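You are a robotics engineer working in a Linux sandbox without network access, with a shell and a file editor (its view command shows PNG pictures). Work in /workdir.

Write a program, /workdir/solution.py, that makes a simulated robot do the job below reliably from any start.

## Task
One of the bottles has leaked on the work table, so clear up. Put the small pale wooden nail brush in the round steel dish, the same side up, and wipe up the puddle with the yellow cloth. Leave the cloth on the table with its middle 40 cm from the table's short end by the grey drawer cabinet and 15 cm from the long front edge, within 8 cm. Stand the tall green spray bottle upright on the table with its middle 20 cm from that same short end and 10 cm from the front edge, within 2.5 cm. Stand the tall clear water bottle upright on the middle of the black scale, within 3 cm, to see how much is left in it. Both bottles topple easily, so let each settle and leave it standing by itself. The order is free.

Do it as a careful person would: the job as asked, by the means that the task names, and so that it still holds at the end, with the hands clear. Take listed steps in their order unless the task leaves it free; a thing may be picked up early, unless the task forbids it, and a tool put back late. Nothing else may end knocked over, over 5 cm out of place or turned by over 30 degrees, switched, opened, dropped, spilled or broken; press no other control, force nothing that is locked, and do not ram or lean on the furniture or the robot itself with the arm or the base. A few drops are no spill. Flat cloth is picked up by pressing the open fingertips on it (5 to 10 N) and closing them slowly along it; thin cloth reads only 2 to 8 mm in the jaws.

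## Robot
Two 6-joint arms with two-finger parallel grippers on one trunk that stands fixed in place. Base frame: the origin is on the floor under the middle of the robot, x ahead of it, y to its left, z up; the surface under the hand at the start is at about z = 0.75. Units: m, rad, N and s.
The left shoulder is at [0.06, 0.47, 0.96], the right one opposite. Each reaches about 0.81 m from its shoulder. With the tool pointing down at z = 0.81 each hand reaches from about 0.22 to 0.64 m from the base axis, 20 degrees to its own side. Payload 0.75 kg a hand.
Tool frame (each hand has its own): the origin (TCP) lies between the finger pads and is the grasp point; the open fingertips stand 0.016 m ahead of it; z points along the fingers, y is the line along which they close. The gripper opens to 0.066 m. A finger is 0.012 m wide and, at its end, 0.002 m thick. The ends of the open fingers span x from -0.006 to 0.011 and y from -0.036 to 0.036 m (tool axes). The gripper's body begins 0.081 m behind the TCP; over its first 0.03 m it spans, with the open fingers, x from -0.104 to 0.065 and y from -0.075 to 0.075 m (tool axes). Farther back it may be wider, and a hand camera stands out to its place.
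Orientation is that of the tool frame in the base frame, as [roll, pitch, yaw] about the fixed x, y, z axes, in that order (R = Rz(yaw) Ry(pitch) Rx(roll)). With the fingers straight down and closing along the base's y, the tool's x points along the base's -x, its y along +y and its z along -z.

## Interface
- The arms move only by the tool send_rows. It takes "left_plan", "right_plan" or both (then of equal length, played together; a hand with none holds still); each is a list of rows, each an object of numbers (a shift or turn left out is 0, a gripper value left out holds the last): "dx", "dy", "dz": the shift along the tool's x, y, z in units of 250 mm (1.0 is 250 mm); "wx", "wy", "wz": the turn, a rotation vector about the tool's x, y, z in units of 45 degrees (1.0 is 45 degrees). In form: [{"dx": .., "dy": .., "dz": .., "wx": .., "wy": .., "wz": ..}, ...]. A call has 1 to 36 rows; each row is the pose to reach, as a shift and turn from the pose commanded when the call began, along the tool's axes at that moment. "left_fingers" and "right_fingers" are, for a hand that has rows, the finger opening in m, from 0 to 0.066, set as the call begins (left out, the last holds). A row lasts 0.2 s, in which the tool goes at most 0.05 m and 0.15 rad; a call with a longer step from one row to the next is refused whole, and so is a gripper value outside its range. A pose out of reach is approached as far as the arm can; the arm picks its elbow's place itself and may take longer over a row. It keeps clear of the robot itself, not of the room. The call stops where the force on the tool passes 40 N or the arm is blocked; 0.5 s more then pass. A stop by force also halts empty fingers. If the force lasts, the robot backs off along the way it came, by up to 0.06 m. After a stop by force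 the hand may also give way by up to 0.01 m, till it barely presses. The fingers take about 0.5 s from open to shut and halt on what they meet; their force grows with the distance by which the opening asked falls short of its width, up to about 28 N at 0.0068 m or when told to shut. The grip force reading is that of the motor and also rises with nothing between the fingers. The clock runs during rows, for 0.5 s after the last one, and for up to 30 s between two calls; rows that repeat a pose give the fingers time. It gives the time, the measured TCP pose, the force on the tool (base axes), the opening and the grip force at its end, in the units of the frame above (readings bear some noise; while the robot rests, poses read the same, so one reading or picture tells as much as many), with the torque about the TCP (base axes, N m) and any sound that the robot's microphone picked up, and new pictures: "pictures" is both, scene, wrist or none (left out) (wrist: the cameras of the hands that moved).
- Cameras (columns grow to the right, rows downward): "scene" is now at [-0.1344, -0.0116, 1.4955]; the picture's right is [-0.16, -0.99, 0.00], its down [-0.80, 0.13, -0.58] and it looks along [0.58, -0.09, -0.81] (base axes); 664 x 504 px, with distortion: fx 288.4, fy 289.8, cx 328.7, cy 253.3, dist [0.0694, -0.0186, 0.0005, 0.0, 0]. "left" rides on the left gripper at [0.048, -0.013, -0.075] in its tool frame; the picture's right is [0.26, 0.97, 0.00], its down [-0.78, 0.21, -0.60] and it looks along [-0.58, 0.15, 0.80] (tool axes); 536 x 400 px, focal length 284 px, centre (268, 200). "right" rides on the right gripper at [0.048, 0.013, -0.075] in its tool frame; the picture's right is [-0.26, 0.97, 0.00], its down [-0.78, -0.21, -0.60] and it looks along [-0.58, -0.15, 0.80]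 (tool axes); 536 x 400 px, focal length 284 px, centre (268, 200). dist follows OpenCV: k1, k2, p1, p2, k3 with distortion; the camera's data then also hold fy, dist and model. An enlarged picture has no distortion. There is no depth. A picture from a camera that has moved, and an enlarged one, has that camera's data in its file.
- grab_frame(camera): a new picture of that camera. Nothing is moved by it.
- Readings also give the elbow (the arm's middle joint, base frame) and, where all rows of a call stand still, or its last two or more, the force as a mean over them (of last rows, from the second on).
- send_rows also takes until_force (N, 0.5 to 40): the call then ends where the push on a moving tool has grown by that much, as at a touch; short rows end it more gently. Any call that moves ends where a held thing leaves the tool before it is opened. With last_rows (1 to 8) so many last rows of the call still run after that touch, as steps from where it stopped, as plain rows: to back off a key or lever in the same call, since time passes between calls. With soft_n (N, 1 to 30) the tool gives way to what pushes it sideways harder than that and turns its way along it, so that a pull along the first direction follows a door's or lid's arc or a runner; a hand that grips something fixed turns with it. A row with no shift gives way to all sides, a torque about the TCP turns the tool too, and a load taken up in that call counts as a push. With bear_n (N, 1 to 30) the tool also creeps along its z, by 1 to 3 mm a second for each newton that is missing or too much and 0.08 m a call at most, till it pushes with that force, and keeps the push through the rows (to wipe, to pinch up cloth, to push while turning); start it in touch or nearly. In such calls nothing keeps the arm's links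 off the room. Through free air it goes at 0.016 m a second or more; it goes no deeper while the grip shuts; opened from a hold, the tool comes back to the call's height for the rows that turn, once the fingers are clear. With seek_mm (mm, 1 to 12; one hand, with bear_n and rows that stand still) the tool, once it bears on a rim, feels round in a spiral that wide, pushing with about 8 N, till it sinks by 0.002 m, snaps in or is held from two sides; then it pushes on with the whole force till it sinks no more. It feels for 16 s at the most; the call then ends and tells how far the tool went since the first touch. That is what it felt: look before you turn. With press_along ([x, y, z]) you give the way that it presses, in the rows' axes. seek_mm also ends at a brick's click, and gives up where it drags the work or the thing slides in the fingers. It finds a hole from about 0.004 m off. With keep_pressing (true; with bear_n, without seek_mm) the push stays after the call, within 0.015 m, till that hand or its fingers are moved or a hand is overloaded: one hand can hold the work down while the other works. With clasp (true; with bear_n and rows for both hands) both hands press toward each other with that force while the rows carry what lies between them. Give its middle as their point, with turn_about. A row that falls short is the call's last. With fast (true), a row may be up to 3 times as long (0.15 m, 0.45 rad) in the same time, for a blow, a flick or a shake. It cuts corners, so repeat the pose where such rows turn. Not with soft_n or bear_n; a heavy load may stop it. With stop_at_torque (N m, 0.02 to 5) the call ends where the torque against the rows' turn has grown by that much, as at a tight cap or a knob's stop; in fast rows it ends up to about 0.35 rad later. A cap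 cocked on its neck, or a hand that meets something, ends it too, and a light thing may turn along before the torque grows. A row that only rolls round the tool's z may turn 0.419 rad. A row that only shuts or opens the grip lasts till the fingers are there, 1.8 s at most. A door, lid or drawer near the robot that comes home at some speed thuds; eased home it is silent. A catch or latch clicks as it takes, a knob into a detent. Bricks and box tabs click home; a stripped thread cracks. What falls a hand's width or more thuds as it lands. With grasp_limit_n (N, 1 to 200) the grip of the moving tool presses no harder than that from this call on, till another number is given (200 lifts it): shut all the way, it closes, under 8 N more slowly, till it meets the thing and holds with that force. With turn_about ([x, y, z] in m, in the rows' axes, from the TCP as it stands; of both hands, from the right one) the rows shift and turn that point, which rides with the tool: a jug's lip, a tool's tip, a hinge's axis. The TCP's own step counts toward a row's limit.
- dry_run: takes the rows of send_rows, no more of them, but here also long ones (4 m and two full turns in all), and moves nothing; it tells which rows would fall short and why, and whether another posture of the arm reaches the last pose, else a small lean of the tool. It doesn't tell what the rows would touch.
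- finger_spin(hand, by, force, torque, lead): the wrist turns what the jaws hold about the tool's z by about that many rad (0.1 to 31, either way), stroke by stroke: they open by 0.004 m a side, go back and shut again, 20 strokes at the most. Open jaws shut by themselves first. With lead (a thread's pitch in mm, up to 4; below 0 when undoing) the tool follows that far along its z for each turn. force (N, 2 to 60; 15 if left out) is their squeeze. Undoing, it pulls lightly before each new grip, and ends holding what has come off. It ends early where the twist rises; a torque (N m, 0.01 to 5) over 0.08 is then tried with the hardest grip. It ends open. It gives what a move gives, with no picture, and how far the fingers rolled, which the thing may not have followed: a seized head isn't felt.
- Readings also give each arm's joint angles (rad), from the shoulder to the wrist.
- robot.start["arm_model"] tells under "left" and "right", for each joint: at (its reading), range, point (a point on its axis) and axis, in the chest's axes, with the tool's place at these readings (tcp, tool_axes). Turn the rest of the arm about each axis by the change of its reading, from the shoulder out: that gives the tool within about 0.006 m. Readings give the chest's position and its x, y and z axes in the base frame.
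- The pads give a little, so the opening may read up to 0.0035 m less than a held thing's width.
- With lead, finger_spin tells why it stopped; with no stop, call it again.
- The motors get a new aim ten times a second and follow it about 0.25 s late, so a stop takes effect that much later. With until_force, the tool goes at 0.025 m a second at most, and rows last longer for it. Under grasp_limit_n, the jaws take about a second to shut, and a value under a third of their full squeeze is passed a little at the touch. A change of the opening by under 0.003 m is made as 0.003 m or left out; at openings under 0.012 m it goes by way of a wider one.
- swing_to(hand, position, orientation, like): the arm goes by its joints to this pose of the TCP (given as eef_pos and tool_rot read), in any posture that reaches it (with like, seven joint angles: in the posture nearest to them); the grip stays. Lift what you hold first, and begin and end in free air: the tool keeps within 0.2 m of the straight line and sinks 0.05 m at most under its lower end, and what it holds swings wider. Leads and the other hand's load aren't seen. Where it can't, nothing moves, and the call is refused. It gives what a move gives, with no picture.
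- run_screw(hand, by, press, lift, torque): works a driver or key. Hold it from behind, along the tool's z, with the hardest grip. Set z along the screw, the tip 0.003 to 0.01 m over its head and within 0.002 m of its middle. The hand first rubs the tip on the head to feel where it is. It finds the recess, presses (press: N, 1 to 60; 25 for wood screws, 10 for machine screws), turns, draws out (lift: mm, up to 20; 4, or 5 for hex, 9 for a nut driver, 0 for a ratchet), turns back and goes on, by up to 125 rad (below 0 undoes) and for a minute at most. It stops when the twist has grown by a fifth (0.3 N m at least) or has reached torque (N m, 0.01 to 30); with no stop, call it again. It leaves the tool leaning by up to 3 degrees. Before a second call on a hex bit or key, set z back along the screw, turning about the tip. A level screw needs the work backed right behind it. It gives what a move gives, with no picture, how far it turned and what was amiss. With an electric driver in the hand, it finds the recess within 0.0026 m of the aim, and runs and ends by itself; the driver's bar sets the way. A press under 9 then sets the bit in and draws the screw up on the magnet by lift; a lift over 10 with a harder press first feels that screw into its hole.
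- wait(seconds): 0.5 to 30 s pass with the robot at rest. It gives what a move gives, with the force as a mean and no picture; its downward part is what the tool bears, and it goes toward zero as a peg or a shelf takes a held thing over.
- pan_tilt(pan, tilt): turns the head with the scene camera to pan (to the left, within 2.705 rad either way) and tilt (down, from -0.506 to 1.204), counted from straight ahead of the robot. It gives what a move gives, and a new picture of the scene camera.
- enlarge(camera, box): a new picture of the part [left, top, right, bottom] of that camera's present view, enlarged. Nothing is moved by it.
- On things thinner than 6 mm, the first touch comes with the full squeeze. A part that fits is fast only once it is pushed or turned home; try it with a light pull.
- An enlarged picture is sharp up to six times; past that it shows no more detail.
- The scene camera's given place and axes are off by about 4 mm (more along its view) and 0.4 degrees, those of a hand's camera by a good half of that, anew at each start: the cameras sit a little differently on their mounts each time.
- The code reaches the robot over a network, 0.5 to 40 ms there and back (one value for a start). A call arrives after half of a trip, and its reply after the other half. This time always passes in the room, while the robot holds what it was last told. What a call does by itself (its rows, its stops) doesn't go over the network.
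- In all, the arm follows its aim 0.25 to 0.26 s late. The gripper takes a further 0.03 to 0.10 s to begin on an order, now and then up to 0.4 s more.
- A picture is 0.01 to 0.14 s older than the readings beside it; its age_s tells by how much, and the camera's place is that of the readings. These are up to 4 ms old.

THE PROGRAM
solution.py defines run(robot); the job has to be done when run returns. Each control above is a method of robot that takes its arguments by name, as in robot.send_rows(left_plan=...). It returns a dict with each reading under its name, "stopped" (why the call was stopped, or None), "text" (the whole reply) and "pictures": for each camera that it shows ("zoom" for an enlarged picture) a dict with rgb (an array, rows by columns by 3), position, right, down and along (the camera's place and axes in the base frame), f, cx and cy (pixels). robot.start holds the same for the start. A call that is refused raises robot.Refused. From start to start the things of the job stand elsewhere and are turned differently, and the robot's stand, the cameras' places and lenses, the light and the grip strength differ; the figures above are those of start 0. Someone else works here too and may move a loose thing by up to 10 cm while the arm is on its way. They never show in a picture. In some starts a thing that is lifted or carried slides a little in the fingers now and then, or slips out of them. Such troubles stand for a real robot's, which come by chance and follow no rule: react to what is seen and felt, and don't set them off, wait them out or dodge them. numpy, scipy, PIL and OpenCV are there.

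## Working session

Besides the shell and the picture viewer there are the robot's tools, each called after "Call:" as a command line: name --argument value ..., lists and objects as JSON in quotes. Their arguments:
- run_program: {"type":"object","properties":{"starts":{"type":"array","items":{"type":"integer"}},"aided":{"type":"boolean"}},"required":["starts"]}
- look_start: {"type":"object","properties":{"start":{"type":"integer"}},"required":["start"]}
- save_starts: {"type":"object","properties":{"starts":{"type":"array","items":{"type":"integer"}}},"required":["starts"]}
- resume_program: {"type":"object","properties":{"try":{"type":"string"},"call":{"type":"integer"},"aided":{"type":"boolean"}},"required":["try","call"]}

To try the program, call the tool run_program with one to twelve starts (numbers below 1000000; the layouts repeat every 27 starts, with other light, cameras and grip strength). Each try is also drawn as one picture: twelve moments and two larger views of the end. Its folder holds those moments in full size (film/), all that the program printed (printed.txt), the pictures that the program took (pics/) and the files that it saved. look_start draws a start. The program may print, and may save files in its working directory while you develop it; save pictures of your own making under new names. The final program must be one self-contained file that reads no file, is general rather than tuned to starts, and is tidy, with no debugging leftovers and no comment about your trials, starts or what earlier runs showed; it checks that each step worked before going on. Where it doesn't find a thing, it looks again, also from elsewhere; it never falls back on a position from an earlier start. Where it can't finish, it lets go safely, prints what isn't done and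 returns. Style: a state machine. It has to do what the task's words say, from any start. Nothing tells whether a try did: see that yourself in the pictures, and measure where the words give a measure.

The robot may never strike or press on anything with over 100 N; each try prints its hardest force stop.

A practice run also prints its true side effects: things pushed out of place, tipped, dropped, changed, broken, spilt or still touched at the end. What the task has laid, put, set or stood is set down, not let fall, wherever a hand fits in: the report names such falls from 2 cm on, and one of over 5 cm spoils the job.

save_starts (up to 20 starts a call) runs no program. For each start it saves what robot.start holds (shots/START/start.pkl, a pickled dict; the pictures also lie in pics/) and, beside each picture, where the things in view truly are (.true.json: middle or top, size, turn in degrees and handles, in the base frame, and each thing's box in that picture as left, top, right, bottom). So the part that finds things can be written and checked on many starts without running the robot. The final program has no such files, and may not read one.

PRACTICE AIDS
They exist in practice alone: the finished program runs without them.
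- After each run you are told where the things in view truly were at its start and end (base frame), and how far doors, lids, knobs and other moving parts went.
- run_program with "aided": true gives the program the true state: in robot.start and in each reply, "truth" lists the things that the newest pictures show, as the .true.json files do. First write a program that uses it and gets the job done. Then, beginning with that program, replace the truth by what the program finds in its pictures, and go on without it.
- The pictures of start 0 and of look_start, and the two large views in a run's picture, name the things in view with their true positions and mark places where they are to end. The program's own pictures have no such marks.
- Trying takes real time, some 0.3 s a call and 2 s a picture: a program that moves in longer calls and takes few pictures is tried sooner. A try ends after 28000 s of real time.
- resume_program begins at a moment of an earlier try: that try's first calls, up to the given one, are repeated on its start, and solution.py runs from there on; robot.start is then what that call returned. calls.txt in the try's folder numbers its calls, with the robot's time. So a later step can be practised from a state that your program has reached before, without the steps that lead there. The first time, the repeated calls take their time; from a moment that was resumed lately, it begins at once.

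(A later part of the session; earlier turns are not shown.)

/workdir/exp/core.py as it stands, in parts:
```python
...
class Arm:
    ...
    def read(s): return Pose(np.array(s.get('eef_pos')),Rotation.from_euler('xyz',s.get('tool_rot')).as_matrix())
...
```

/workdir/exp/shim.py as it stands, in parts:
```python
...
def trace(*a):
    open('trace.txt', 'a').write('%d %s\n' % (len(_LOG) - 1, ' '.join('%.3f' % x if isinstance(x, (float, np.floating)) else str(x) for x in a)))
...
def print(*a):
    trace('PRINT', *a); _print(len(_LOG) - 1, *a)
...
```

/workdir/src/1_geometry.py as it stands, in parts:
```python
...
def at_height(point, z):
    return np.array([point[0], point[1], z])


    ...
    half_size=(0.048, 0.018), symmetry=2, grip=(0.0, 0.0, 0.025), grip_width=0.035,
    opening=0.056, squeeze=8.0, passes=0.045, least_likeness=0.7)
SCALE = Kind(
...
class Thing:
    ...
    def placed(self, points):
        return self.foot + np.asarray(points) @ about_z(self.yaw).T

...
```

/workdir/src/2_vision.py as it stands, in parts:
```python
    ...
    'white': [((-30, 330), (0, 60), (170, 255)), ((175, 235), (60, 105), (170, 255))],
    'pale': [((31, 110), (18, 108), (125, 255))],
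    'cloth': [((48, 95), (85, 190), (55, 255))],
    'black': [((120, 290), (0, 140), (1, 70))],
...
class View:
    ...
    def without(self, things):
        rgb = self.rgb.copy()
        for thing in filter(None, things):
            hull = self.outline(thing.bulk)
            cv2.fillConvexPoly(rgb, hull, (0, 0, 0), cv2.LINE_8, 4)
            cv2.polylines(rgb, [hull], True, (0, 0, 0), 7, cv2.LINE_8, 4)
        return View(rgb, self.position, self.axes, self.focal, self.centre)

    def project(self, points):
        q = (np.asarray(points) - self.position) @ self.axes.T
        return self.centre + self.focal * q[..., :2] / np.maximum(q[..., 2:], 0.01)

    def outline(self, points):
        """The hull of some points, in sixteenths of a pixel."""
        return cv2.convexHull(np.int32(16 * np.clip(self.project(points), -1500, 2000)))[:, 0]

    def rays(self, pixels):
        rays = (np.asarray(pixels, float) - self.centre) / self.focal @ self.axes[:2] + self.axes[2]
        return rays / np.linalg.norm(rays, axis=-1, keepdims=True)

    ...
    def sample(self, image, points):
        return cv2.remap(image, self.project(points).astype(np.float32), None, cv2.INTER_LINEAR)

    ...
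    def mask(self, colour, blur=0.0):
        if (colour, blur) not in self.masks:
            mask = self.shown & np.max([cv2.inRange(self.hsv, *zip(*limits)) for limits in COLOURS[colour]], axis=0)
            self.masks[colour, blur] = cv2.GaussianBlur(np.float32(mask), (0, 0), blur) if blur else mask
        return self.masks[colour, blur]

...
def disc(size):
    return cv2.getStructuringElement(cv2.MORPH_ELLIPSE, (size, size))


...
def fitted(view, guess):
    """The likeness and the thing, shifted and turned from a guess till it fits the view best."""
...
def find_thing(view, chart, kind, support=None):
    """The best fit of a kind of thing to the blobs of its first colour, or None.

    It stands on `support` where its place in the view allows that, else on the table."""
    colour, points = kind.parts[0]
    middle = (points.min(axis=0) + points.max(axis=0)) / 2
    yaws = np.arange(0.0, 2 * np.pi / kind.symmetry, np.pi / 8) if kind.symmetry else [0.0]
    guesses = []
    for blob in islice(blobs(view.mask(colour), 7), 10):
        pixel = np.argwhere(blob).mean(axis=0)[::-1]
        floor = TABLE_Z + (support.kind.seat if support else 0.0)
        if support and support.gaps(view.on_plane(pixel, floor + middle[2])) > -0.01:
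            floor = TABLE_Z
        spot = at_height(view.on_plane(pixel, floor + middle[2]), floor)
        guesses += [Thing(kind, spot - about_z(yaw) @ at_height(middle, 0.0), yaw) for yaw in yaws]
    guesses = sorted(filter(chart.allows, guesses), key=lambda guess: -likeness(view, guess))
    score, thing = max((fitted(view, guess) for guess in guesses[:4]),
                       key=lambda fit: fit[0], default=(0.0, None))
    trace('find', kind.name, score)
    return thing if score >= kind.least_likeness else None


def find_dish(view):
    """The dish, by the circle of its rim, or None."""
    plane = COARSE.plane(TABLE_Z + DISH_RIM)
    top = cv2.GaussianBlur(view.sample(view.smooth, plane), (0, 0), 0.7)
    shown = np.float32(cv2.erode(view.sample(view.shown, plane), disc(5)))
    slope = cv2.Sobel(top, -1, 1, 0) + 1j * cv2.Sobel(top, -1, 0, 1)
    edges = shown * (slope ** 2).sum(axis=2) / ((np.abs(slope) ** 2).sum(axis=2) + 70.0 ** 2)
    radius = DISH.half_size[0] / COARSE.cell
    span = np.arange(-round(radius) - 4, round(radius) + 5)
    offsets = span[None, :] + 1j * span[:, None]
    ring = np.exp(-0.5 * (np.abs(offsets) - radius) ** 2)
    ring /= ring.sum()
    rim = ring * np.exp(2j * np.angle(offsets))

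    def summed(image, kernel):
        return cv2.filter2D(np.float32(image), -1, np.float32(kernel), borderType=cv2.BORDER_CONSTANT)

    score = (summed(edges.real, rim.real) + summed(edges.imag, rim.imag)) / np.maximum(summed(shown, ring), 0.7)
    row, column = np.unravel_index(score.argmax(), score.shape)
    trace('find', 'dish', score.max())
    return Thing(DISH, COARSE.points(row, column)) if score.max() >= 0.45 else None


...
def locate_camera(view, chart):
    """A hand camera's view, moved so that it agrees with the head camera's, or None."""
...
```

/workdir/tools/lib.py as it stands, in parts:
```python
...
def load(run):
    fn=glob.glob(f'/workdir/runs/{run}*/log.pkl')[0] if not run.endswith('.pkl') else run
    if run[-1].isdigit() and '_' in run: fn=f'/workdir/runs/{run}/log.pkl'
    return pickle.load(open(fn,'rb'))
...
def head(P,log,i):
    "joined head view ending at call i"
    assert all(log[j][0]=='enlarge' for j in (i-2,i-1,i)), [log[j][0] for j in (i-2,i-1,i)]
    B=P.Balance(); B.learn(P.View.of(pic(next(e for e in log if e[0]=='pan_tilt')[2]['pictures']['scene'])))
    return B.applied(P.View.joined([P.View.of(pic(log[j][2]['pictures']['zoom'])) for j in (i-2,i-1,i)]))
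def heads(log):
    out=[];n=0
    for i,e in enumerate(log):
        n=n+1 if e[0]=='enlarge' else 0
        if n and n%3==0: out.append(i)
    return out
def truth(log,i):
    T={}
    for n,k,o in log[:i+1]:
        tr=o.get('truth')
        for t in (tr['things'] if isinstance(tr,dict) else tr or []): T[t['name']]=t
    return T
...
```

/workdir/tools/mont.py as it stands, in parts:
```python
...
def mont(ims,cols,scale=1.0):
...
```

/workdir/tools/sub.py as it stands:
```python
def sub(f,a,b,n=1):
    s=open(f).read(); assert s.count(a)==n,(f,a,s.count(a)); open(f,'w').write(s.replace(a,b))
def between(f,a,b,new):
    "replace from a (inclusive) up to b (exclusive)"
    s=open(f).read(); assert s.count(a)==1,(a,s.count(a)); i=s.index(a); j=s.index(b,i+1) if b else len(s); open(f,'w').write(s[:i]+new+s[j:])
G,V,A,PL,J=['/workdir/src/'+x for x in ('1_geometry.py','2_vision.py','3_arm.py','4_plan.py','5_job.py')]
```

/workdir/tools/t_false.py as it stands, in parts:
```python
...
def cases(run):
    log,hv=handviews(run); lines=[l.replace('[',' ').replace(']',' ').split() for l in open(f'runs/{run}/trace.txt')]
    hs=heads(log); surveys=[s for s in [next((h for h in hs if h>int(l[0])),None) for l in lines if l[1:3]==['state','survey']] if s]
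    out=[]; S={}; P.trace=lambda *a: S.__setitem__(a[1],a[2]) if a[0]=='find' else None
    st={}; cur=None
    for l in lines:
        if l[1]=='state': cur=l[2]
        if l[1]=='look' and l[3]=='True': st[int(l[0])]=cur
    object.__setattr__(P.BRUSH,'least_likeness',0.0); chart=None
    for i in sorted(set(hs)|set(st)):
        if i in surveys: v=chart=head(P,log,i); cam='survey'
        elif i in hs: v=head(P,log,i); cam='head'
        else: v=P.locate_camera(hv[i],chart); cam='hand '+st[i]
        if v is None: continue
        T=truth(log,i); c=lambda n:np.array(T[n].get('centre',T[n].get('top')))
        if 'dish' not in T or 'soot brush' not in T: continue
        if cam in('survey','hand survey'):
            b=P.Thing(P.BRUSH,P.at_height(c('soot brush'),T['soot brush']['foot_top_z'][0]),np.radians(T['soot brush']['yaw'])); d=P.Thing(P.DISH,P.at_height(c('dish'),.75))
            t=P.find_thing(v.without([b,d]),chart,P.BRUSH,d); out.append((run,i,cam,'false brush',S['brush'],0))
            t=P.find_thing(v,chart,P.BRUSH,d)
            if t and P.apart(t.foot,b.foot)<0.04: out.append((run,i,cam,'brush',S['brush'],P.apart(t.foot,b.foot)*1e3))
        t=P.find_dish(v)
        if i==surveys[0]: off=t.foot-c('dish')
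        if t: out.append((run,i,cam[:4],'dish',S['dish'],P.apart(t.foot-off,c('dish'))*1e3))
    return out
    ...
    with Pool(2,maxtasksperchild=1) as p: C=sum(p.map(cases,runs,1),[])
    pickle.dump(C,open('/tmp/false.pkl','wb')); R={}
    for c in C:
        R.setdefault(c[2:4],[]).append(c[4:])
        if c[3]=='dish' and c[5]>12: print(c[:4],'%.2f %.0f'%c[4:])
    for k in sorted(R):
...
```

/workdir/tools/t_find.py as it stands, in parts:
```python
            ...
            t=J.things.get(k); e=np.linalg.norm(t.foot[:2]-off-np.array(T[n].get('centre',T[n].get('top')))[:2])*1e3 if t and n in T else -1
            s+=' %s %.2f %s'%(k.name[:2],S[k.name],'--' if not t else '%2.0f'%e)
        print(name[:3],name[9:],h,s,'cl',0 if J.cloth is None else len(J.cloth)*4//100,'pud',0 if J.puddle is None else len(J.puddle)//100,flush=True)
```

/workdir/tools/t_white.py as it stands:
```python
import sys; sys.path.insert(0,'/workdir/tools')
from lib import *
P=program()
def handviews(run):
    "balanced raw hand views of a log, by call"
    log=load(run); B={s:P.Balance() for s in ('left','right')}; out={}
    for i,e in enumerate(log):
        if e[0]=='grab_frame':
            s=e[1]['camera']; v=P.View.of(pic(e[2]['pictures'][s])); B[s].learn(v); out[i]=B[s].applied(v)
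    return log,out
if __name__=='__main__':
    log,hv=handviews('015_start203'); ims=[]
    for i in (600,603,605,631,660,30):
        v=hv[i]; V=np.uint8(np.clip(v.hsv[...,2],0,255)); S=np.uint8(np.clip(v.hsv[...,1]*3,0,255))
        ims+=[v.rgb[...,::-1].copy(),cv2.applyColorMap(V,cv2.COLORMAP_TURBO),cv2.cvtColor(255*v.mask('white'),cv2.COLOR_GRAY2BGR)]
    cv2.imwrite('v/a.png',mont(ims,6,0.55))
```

```bash
cd /workdir && cat > /tmp/c.py <<'EOF'
import sys,random; sys.path.insert(0,'/workdir/tools')
from t_white import *
C=pickle.load(open('/tmp/false.pkl','rb')); random.seed(1)
print([c[:3]+(round(c[4],2),) for c in C if c[3]=='false brush' and c[4]>0.72])
D=[c for c in C if c[3]=='dish']
sel=sorted([c for c in D if c[5]>12],key=lambda c:-c[4])[:7]+[c for c in D if c[5]>12 and (c[2]=='head' or c[5]<100)]
sel+=random.sample([c for c in D if c[5]<12 and c[2]=='hand'],9)+sorted([c for c in D if c[5]<12 and c[2]=='surv'],key=lambda c:c[4])[:24:4]+random.sample([c for c in D if c[5]<12 and c[2]=='head'],3)
out={}
for run in sorted({c[0] for c in sel}):
    log,hv=handviews(run); lines=[l.split() for l in open(f'runs/{run}/trace.txt')]; hs=heads(log)
    surveys=[s for s in [next((h for h in hs if h>int(l[0])),None) for l in lines if l[1:3]==['state','survey']] if s]
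    for c in sel:
        if c[0]!=run: continue
        i=c[1]; v=head(P,log,i) if c[2]!='hand' else P.locate_camera(hv[i],head(P,log,max(s for s in surveys if s<i)))
        t=P.find_dish(v); ix=np.indices((200,200)); g=t.foot+np.stack([0.1-ix[0]*.001,0.1-ix[1]*.001,0*ix[0]+0.042],-1)
        im=v.sample(v.rgb,g)[...,::-1].copy()
        for a in np.arange(0,6.28,.39): cv2.circle(im,(int(100+75*np.cos(a)),int(100+75*np.sin(a))),1,(0,255,0),-1)
        cv2.putText(im,'%s %.2f %s'%(c[2],c[4],'F' if c[5]>12 else ''),(2,14),0,0.5,(255,255,0),1); out[c]=im
cv2.imwrite('v/a.png',mont([out[c] for c in sel],9,1.0))
EOF
python /tmp/c.py
```

```text
[('019_start203', 8, 'hand survey', np.float64(0.77)), ('019_start312', 8, 'survey', np.float64(0.76)), ('019_start319', 9, 'hand survey', np.float64(0.76)), ('020_start310', 9, 'hand survey', np.float64(0.91)), ('020_start323', 7, 'survey', np.float64(0.73)), ('020_start343', 285, 'hand survey', np.float64(0.85)), ('020_start351', 7, 'survey', np.float64(0.73)), ('020_start353', 7, 'survey', np.float64(0.76))]
```

View /workdir/v/a.png

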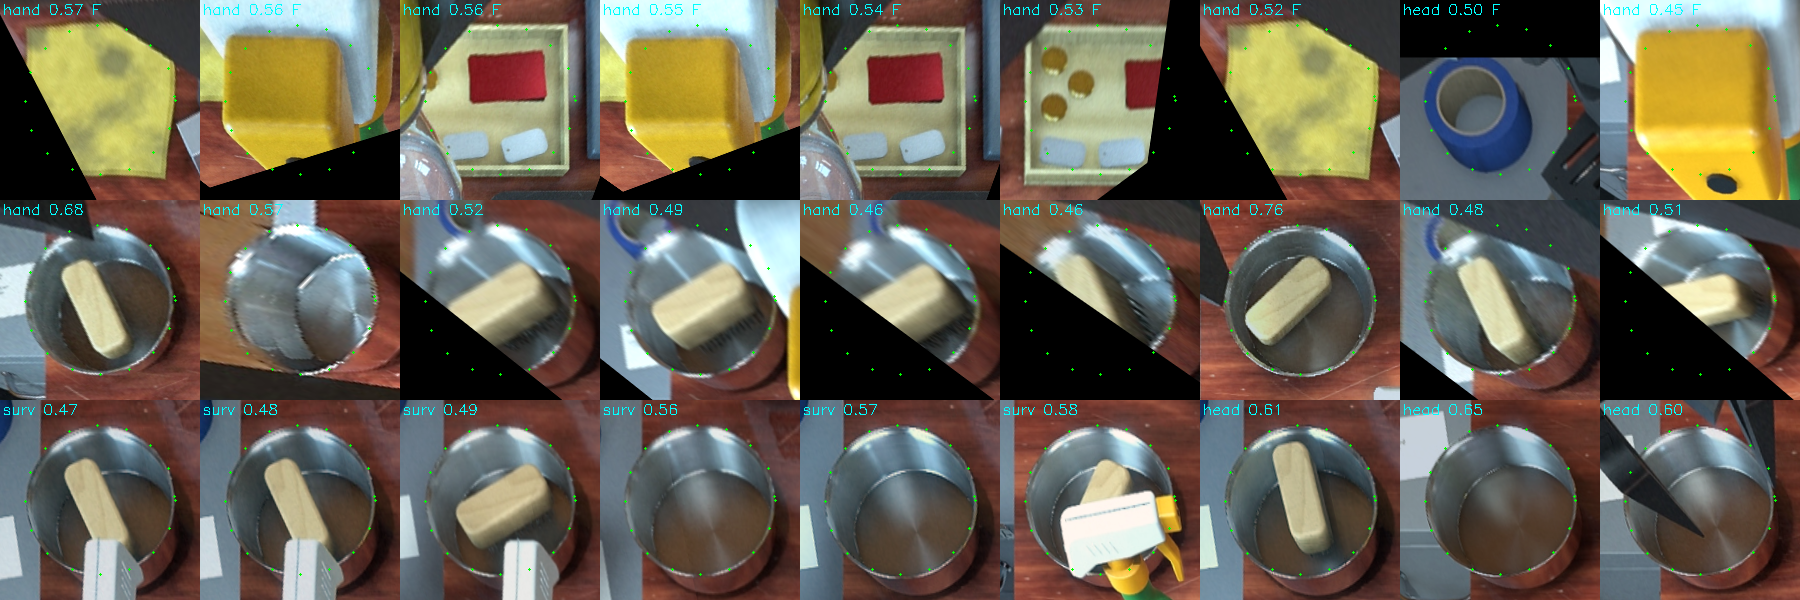

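```bash
cd /workdir && cat > /tmp/c.py <<'EOF'
import sys,random; sys.path.insert(0,'/workdir/tools')
from t_white import *
ims=[]; object.__setattr__(P.BRUSH,'least_likeness',0.0)
for run,i,cam in [('019_start203', 8, 'hand'), ('019_start312', 8, 'survey'), ('019_start319', 9, 'hand'), ('020_start310', 9, 'hand'), ('020_start343', 285, 'hand'),('020_start353', 7, 'survey')]:
    log,hv=handviews(run); hs=heads(log); chart=head(P,log,max(h for h in hs if h<=i))
    v=chart if cam!='hand' else P.locate_camera(hv[i],chart)
    T=truth(log,i); c=lambda n:np.array(T[n].get('centre',T[n].get('top')))
    b=P.Thing(P.BRUSH,P.at_height(c('soot brush'),T['soot brush']['foot_top_z'][0]),np.radians(T['soot brush']['yaw'])); d=P.Thing(P.DISH,P.at_height(c('dish'),.75))
    w=v.without([b,d]); t=P.find_thing(w,chart,P.BRUSH,d); im=w.rgb[...,::-1].copy(); im[w.mask('pale')>0]//=np.uint8([1,2,1])
    cv2.polylines(im,[v.outline(t.placed(t.kind.parts[0][1]))],True,(0,255,0),1,cv2.LINE_AA,4)
    px=v.project(t.foot).astype(int); im=cv2.copyMakeBorder(im,150,150,150,150,0); ims.append(im[px[1]:px[1]+300,px[0]:px[0]+300])
cv2.imwrite('v/a.png',mont(ims,6,1.0))
EOF
python /tmp/c.py
```

```text
(no output)
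```

View /workdir/v/a.png

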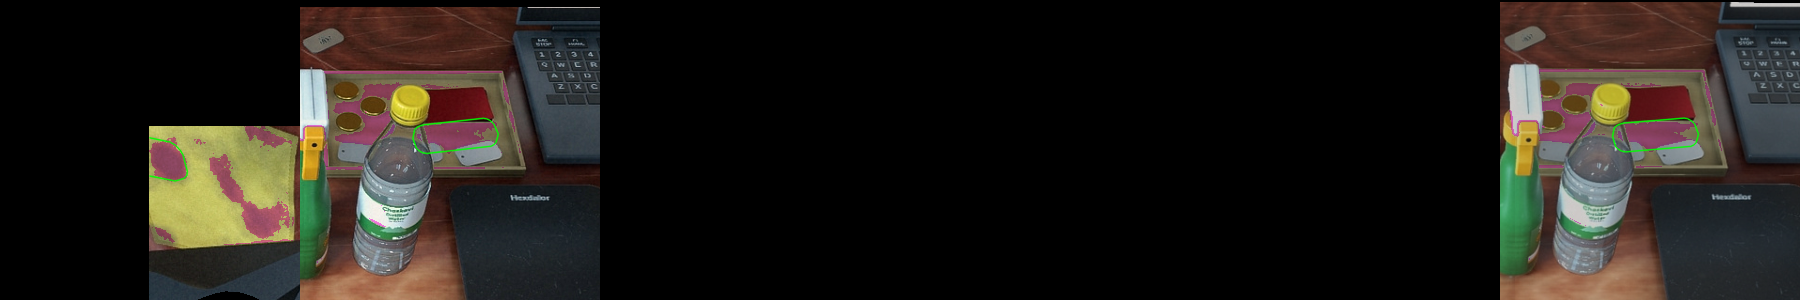

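```bash
cd /workdir && python - <<'EOF'
import sys; sys.path.insert(0,'tools')
from sub import *
sub(V,"""    'pale': [((31, 110), (18, 108), (125, 255))],
""","""    'pale': [((31, 48), (18, 108), (125, 255)), ((48, 110), (18, 85), (125, 255))],
    'yellowish': [((33, 95), (50, 255), (60, 255))],
""")
sub(G,"passes=0.045, least_likeness=0.7)","passes=0.045, least_likeness=0.8)")
sub(V,'''    def rays(self, pixels):''','''    def frames(self, points):
        pixels = self.project(points)
        return np.all((pixels >= 0) & (pixels < self.rgb.shape[1::-1]))

    def rays(self, pixels):''')
sub(V,"""    score, thing = max((fitted(view, guess) for guess in guesses[:4]),
                       key=lambda fit: fit[0], default=(0.0, None))
""","""    fits = [fitted(view, guess) for guess in guesses[:4]]
    score, thing = max((fit for fit in fits if view.frames(fit[1].placed(points))),
                       key=lambda fit: fit[0], default=(0.0, None))
""")
sub(V,"""    shown = np.float32(cv2.erode(view.sample(view.shown, plane), disc(5)))
    slope""","""    shown = np.float32(cv2.erode(view.sample(view.shown & ~view.mask('yellowish'), plane), disc(5)))
    slope""")
sub(V,"if score.max() >= 0.45 else None","if score.max() >= 0.3 else None")
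s=open('tools/t_false.py').read()
s=s.replace("if c[3]=='dish' and c[5]>12: print","if c[3]=='dish' and c[5]>12 and c[4]>0.38: print").replace("R.setdefault(c[2:4],[])","R.setdefault(c[2:4]+(c[3]=='dish' and c[5]>12,),[])")
open('tools/t_false.py','w').write(s)
EOF
time python tools/t_false.py 019 020
```

```text
('019_start203', 22, 'hand', 'dish') 0.39 44
('019_start203', 43, 'hand', 'dish') 0.38 468
('019_start203', 150, 'head', 'dish') 0.38 153
('019_start30', 49, 'hand', 'dish') 0.38 653
('019_start30', 54, 'hand', 'dish') 0.45 795
('019_start30', 59, 'hand', 'dish') 0.42 692
('019_start30', 222, 'hand', 'dish') 0.39 347
('019_start30', 248, 'hand', 'dish') 0.38 575
('019_start30', 329, 'hand', 'dish') 0.39 729
('019_start30', 341, 'hand', 'dish') 0.39 682
('019_start312', 100, 'head', 'dish') 0.40 181
('019_start312', 105, 'head', 'dish') 0.39 181
('019_start312', 110, 'head', 'dish') 0.39 191
('019_start312', 312, 'head', 'dish') 0.39 180
('019_start312', 314, 'hand', 'dish') 0.43 466
('019_start313', 53, 'hand', 'dish') 0.41 823
('019_start313', 74, 'hand', 'dish') 0.39 332
('019_start313', 148, 'hand', 'dish') 0.39 467
('019_start313', 238, 'hand', 'dish') 0.42 473
('019_start313', 259, 'hand', 'dish') 0.41 49
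('019_start313', 297, 'hand', 'dish') 0.40 293
('019_start313', 369, 'hand', 'dish') 0.42 321
('019_start319', 9, 'hand', 'dish') 0.39 256
('019_start319', 17, 'hand', 'dish') 0.39 768
('019_start319', 161, 'hand', 'dish') 0.40 424
('019_start319', 166, 'hand', 'dish') 0.39 454
('019_start319', 168, 'hand', 'dish') 0.39 452
('019_start319', 184, 'hand', 'dish') 0.48 292
('019_start319', 207, 'head', 'dish') 0.42 241
('019_start322', 9, 'hand', 'dish') 0.40 298
('019_start322', 288, 'head', 'dish') 0.40 197
('019_start358', 8, 'hand', 'dish') 0.39 268
('019_start358', 75, 'hand', 'dish') 0.39 598
('019_start358', 193, 'head', 'dish') 0.41 18
('019_start358', 213, 'head', 'dish') 0.38 257
('019_start358', 218, 'head', 'dish') 0.41 246
('019_start358', 241, 'hand', 'dish') 0.41 263
('020_start322', 9, 'hand', 'dish') 0.40 298
('020_start322', 19, 'hand', 'dish') 0.39 284
('020_start343', 99, 'head', 'dish') 0.39 240
('020_start343', 149, 'hand', 'dish') 0.41 363
('020_start343', 173, 'head', 'dish') 0.39 26
('020_start343', 201, 'hand', 'dish') 0.39 375
('020_start343', 206, 'hand', 'dish') 0.47 375
('020_start353', 132, 'head', 'dish') 0.50 176
('020_start353', 222, 'head', 'dish') 0.39 179
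('020_start353', 242, 'head', 'dish') 0.39 179
('020_start353', 247, 'head', 'dish') 0.39 179
('020_start353', 252, 'head', 'dish') 0.39 183
('020_start411', 160, 'hand', 'dish') 0.38 306
('020_start411', 185, 'hand', 'dish') 0.38 312
('020_start411', 205, 'hand', 'dish') 0.43 312
('020_start411', 210, 'hand', 'dish') 0.46 283
('020_start411', 234, 'hand', 'dish') 0.39 321
('020_start412', 9, 'hand', 'dish') 0.39 284
('020_start412', 38, 'hand', 'dish') 0.38 766
('020_start412', 58, 'hand', 'dish') 0.41 697
('020_start412', 182, 'head', 'dish') 0.39 27
('020_start412', 271, 'head', 'dish') 0.43 27
('hand', 'dish', np.False_) 167 score [0.3  0.34 0.46 0.65 0.77] err [ 2.    4.47 10.77]
('hand', 'dish', np.True_) 295 score [0.3  0.31 0.34 0.39 0.48] err [462.02 772.63 964.91]
('hand survey', 'brush', False) 24 score [0.78 0.85 0.9  0.92 0.94] err [ 7.9  14.74 20.17]
('hand survey', 'false brush', False) 38 score [0.   0.   0.   0.4  0.52] err [0. 0. 0.]
('head', 'dish', np.False_) 466 score [0.31 0.38 0.6  0.71 0.75] err [0.   2.   7.21]
('head', 'dish', np.True_) 104 score [0.3  0.31 0.34 0.39 0.5 ] err [197.43 375.22 514.14]
('surv', 'dish', np.False_) 117 score [0.45 0.54 0.62 0.7  0.75] err [0. 2. 2.]
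('survey', 'brush', False) 112 score [0.62 0.86 0.92 0.95 0.97] err [10.73 21.17 35.47]
('survey', 'false brush', False) 117 score [0.33 0.56 0.63 0.7  0.76] err [0. 0. 0.]
[0.62 0.62 0.64 0.64 0.64 0.66 0.67 0.78 0.82 0.82 0.85 0.85 0.86 0.86 0.86 0.86 0.87 0.87 0.87 0.87 0.87 0.88 0.88 0.88 0.89 0.89 0.89 0.89 0.89 0.89]
real	4m32.854s
user	8m21.667s
sys	0m23.278s
```

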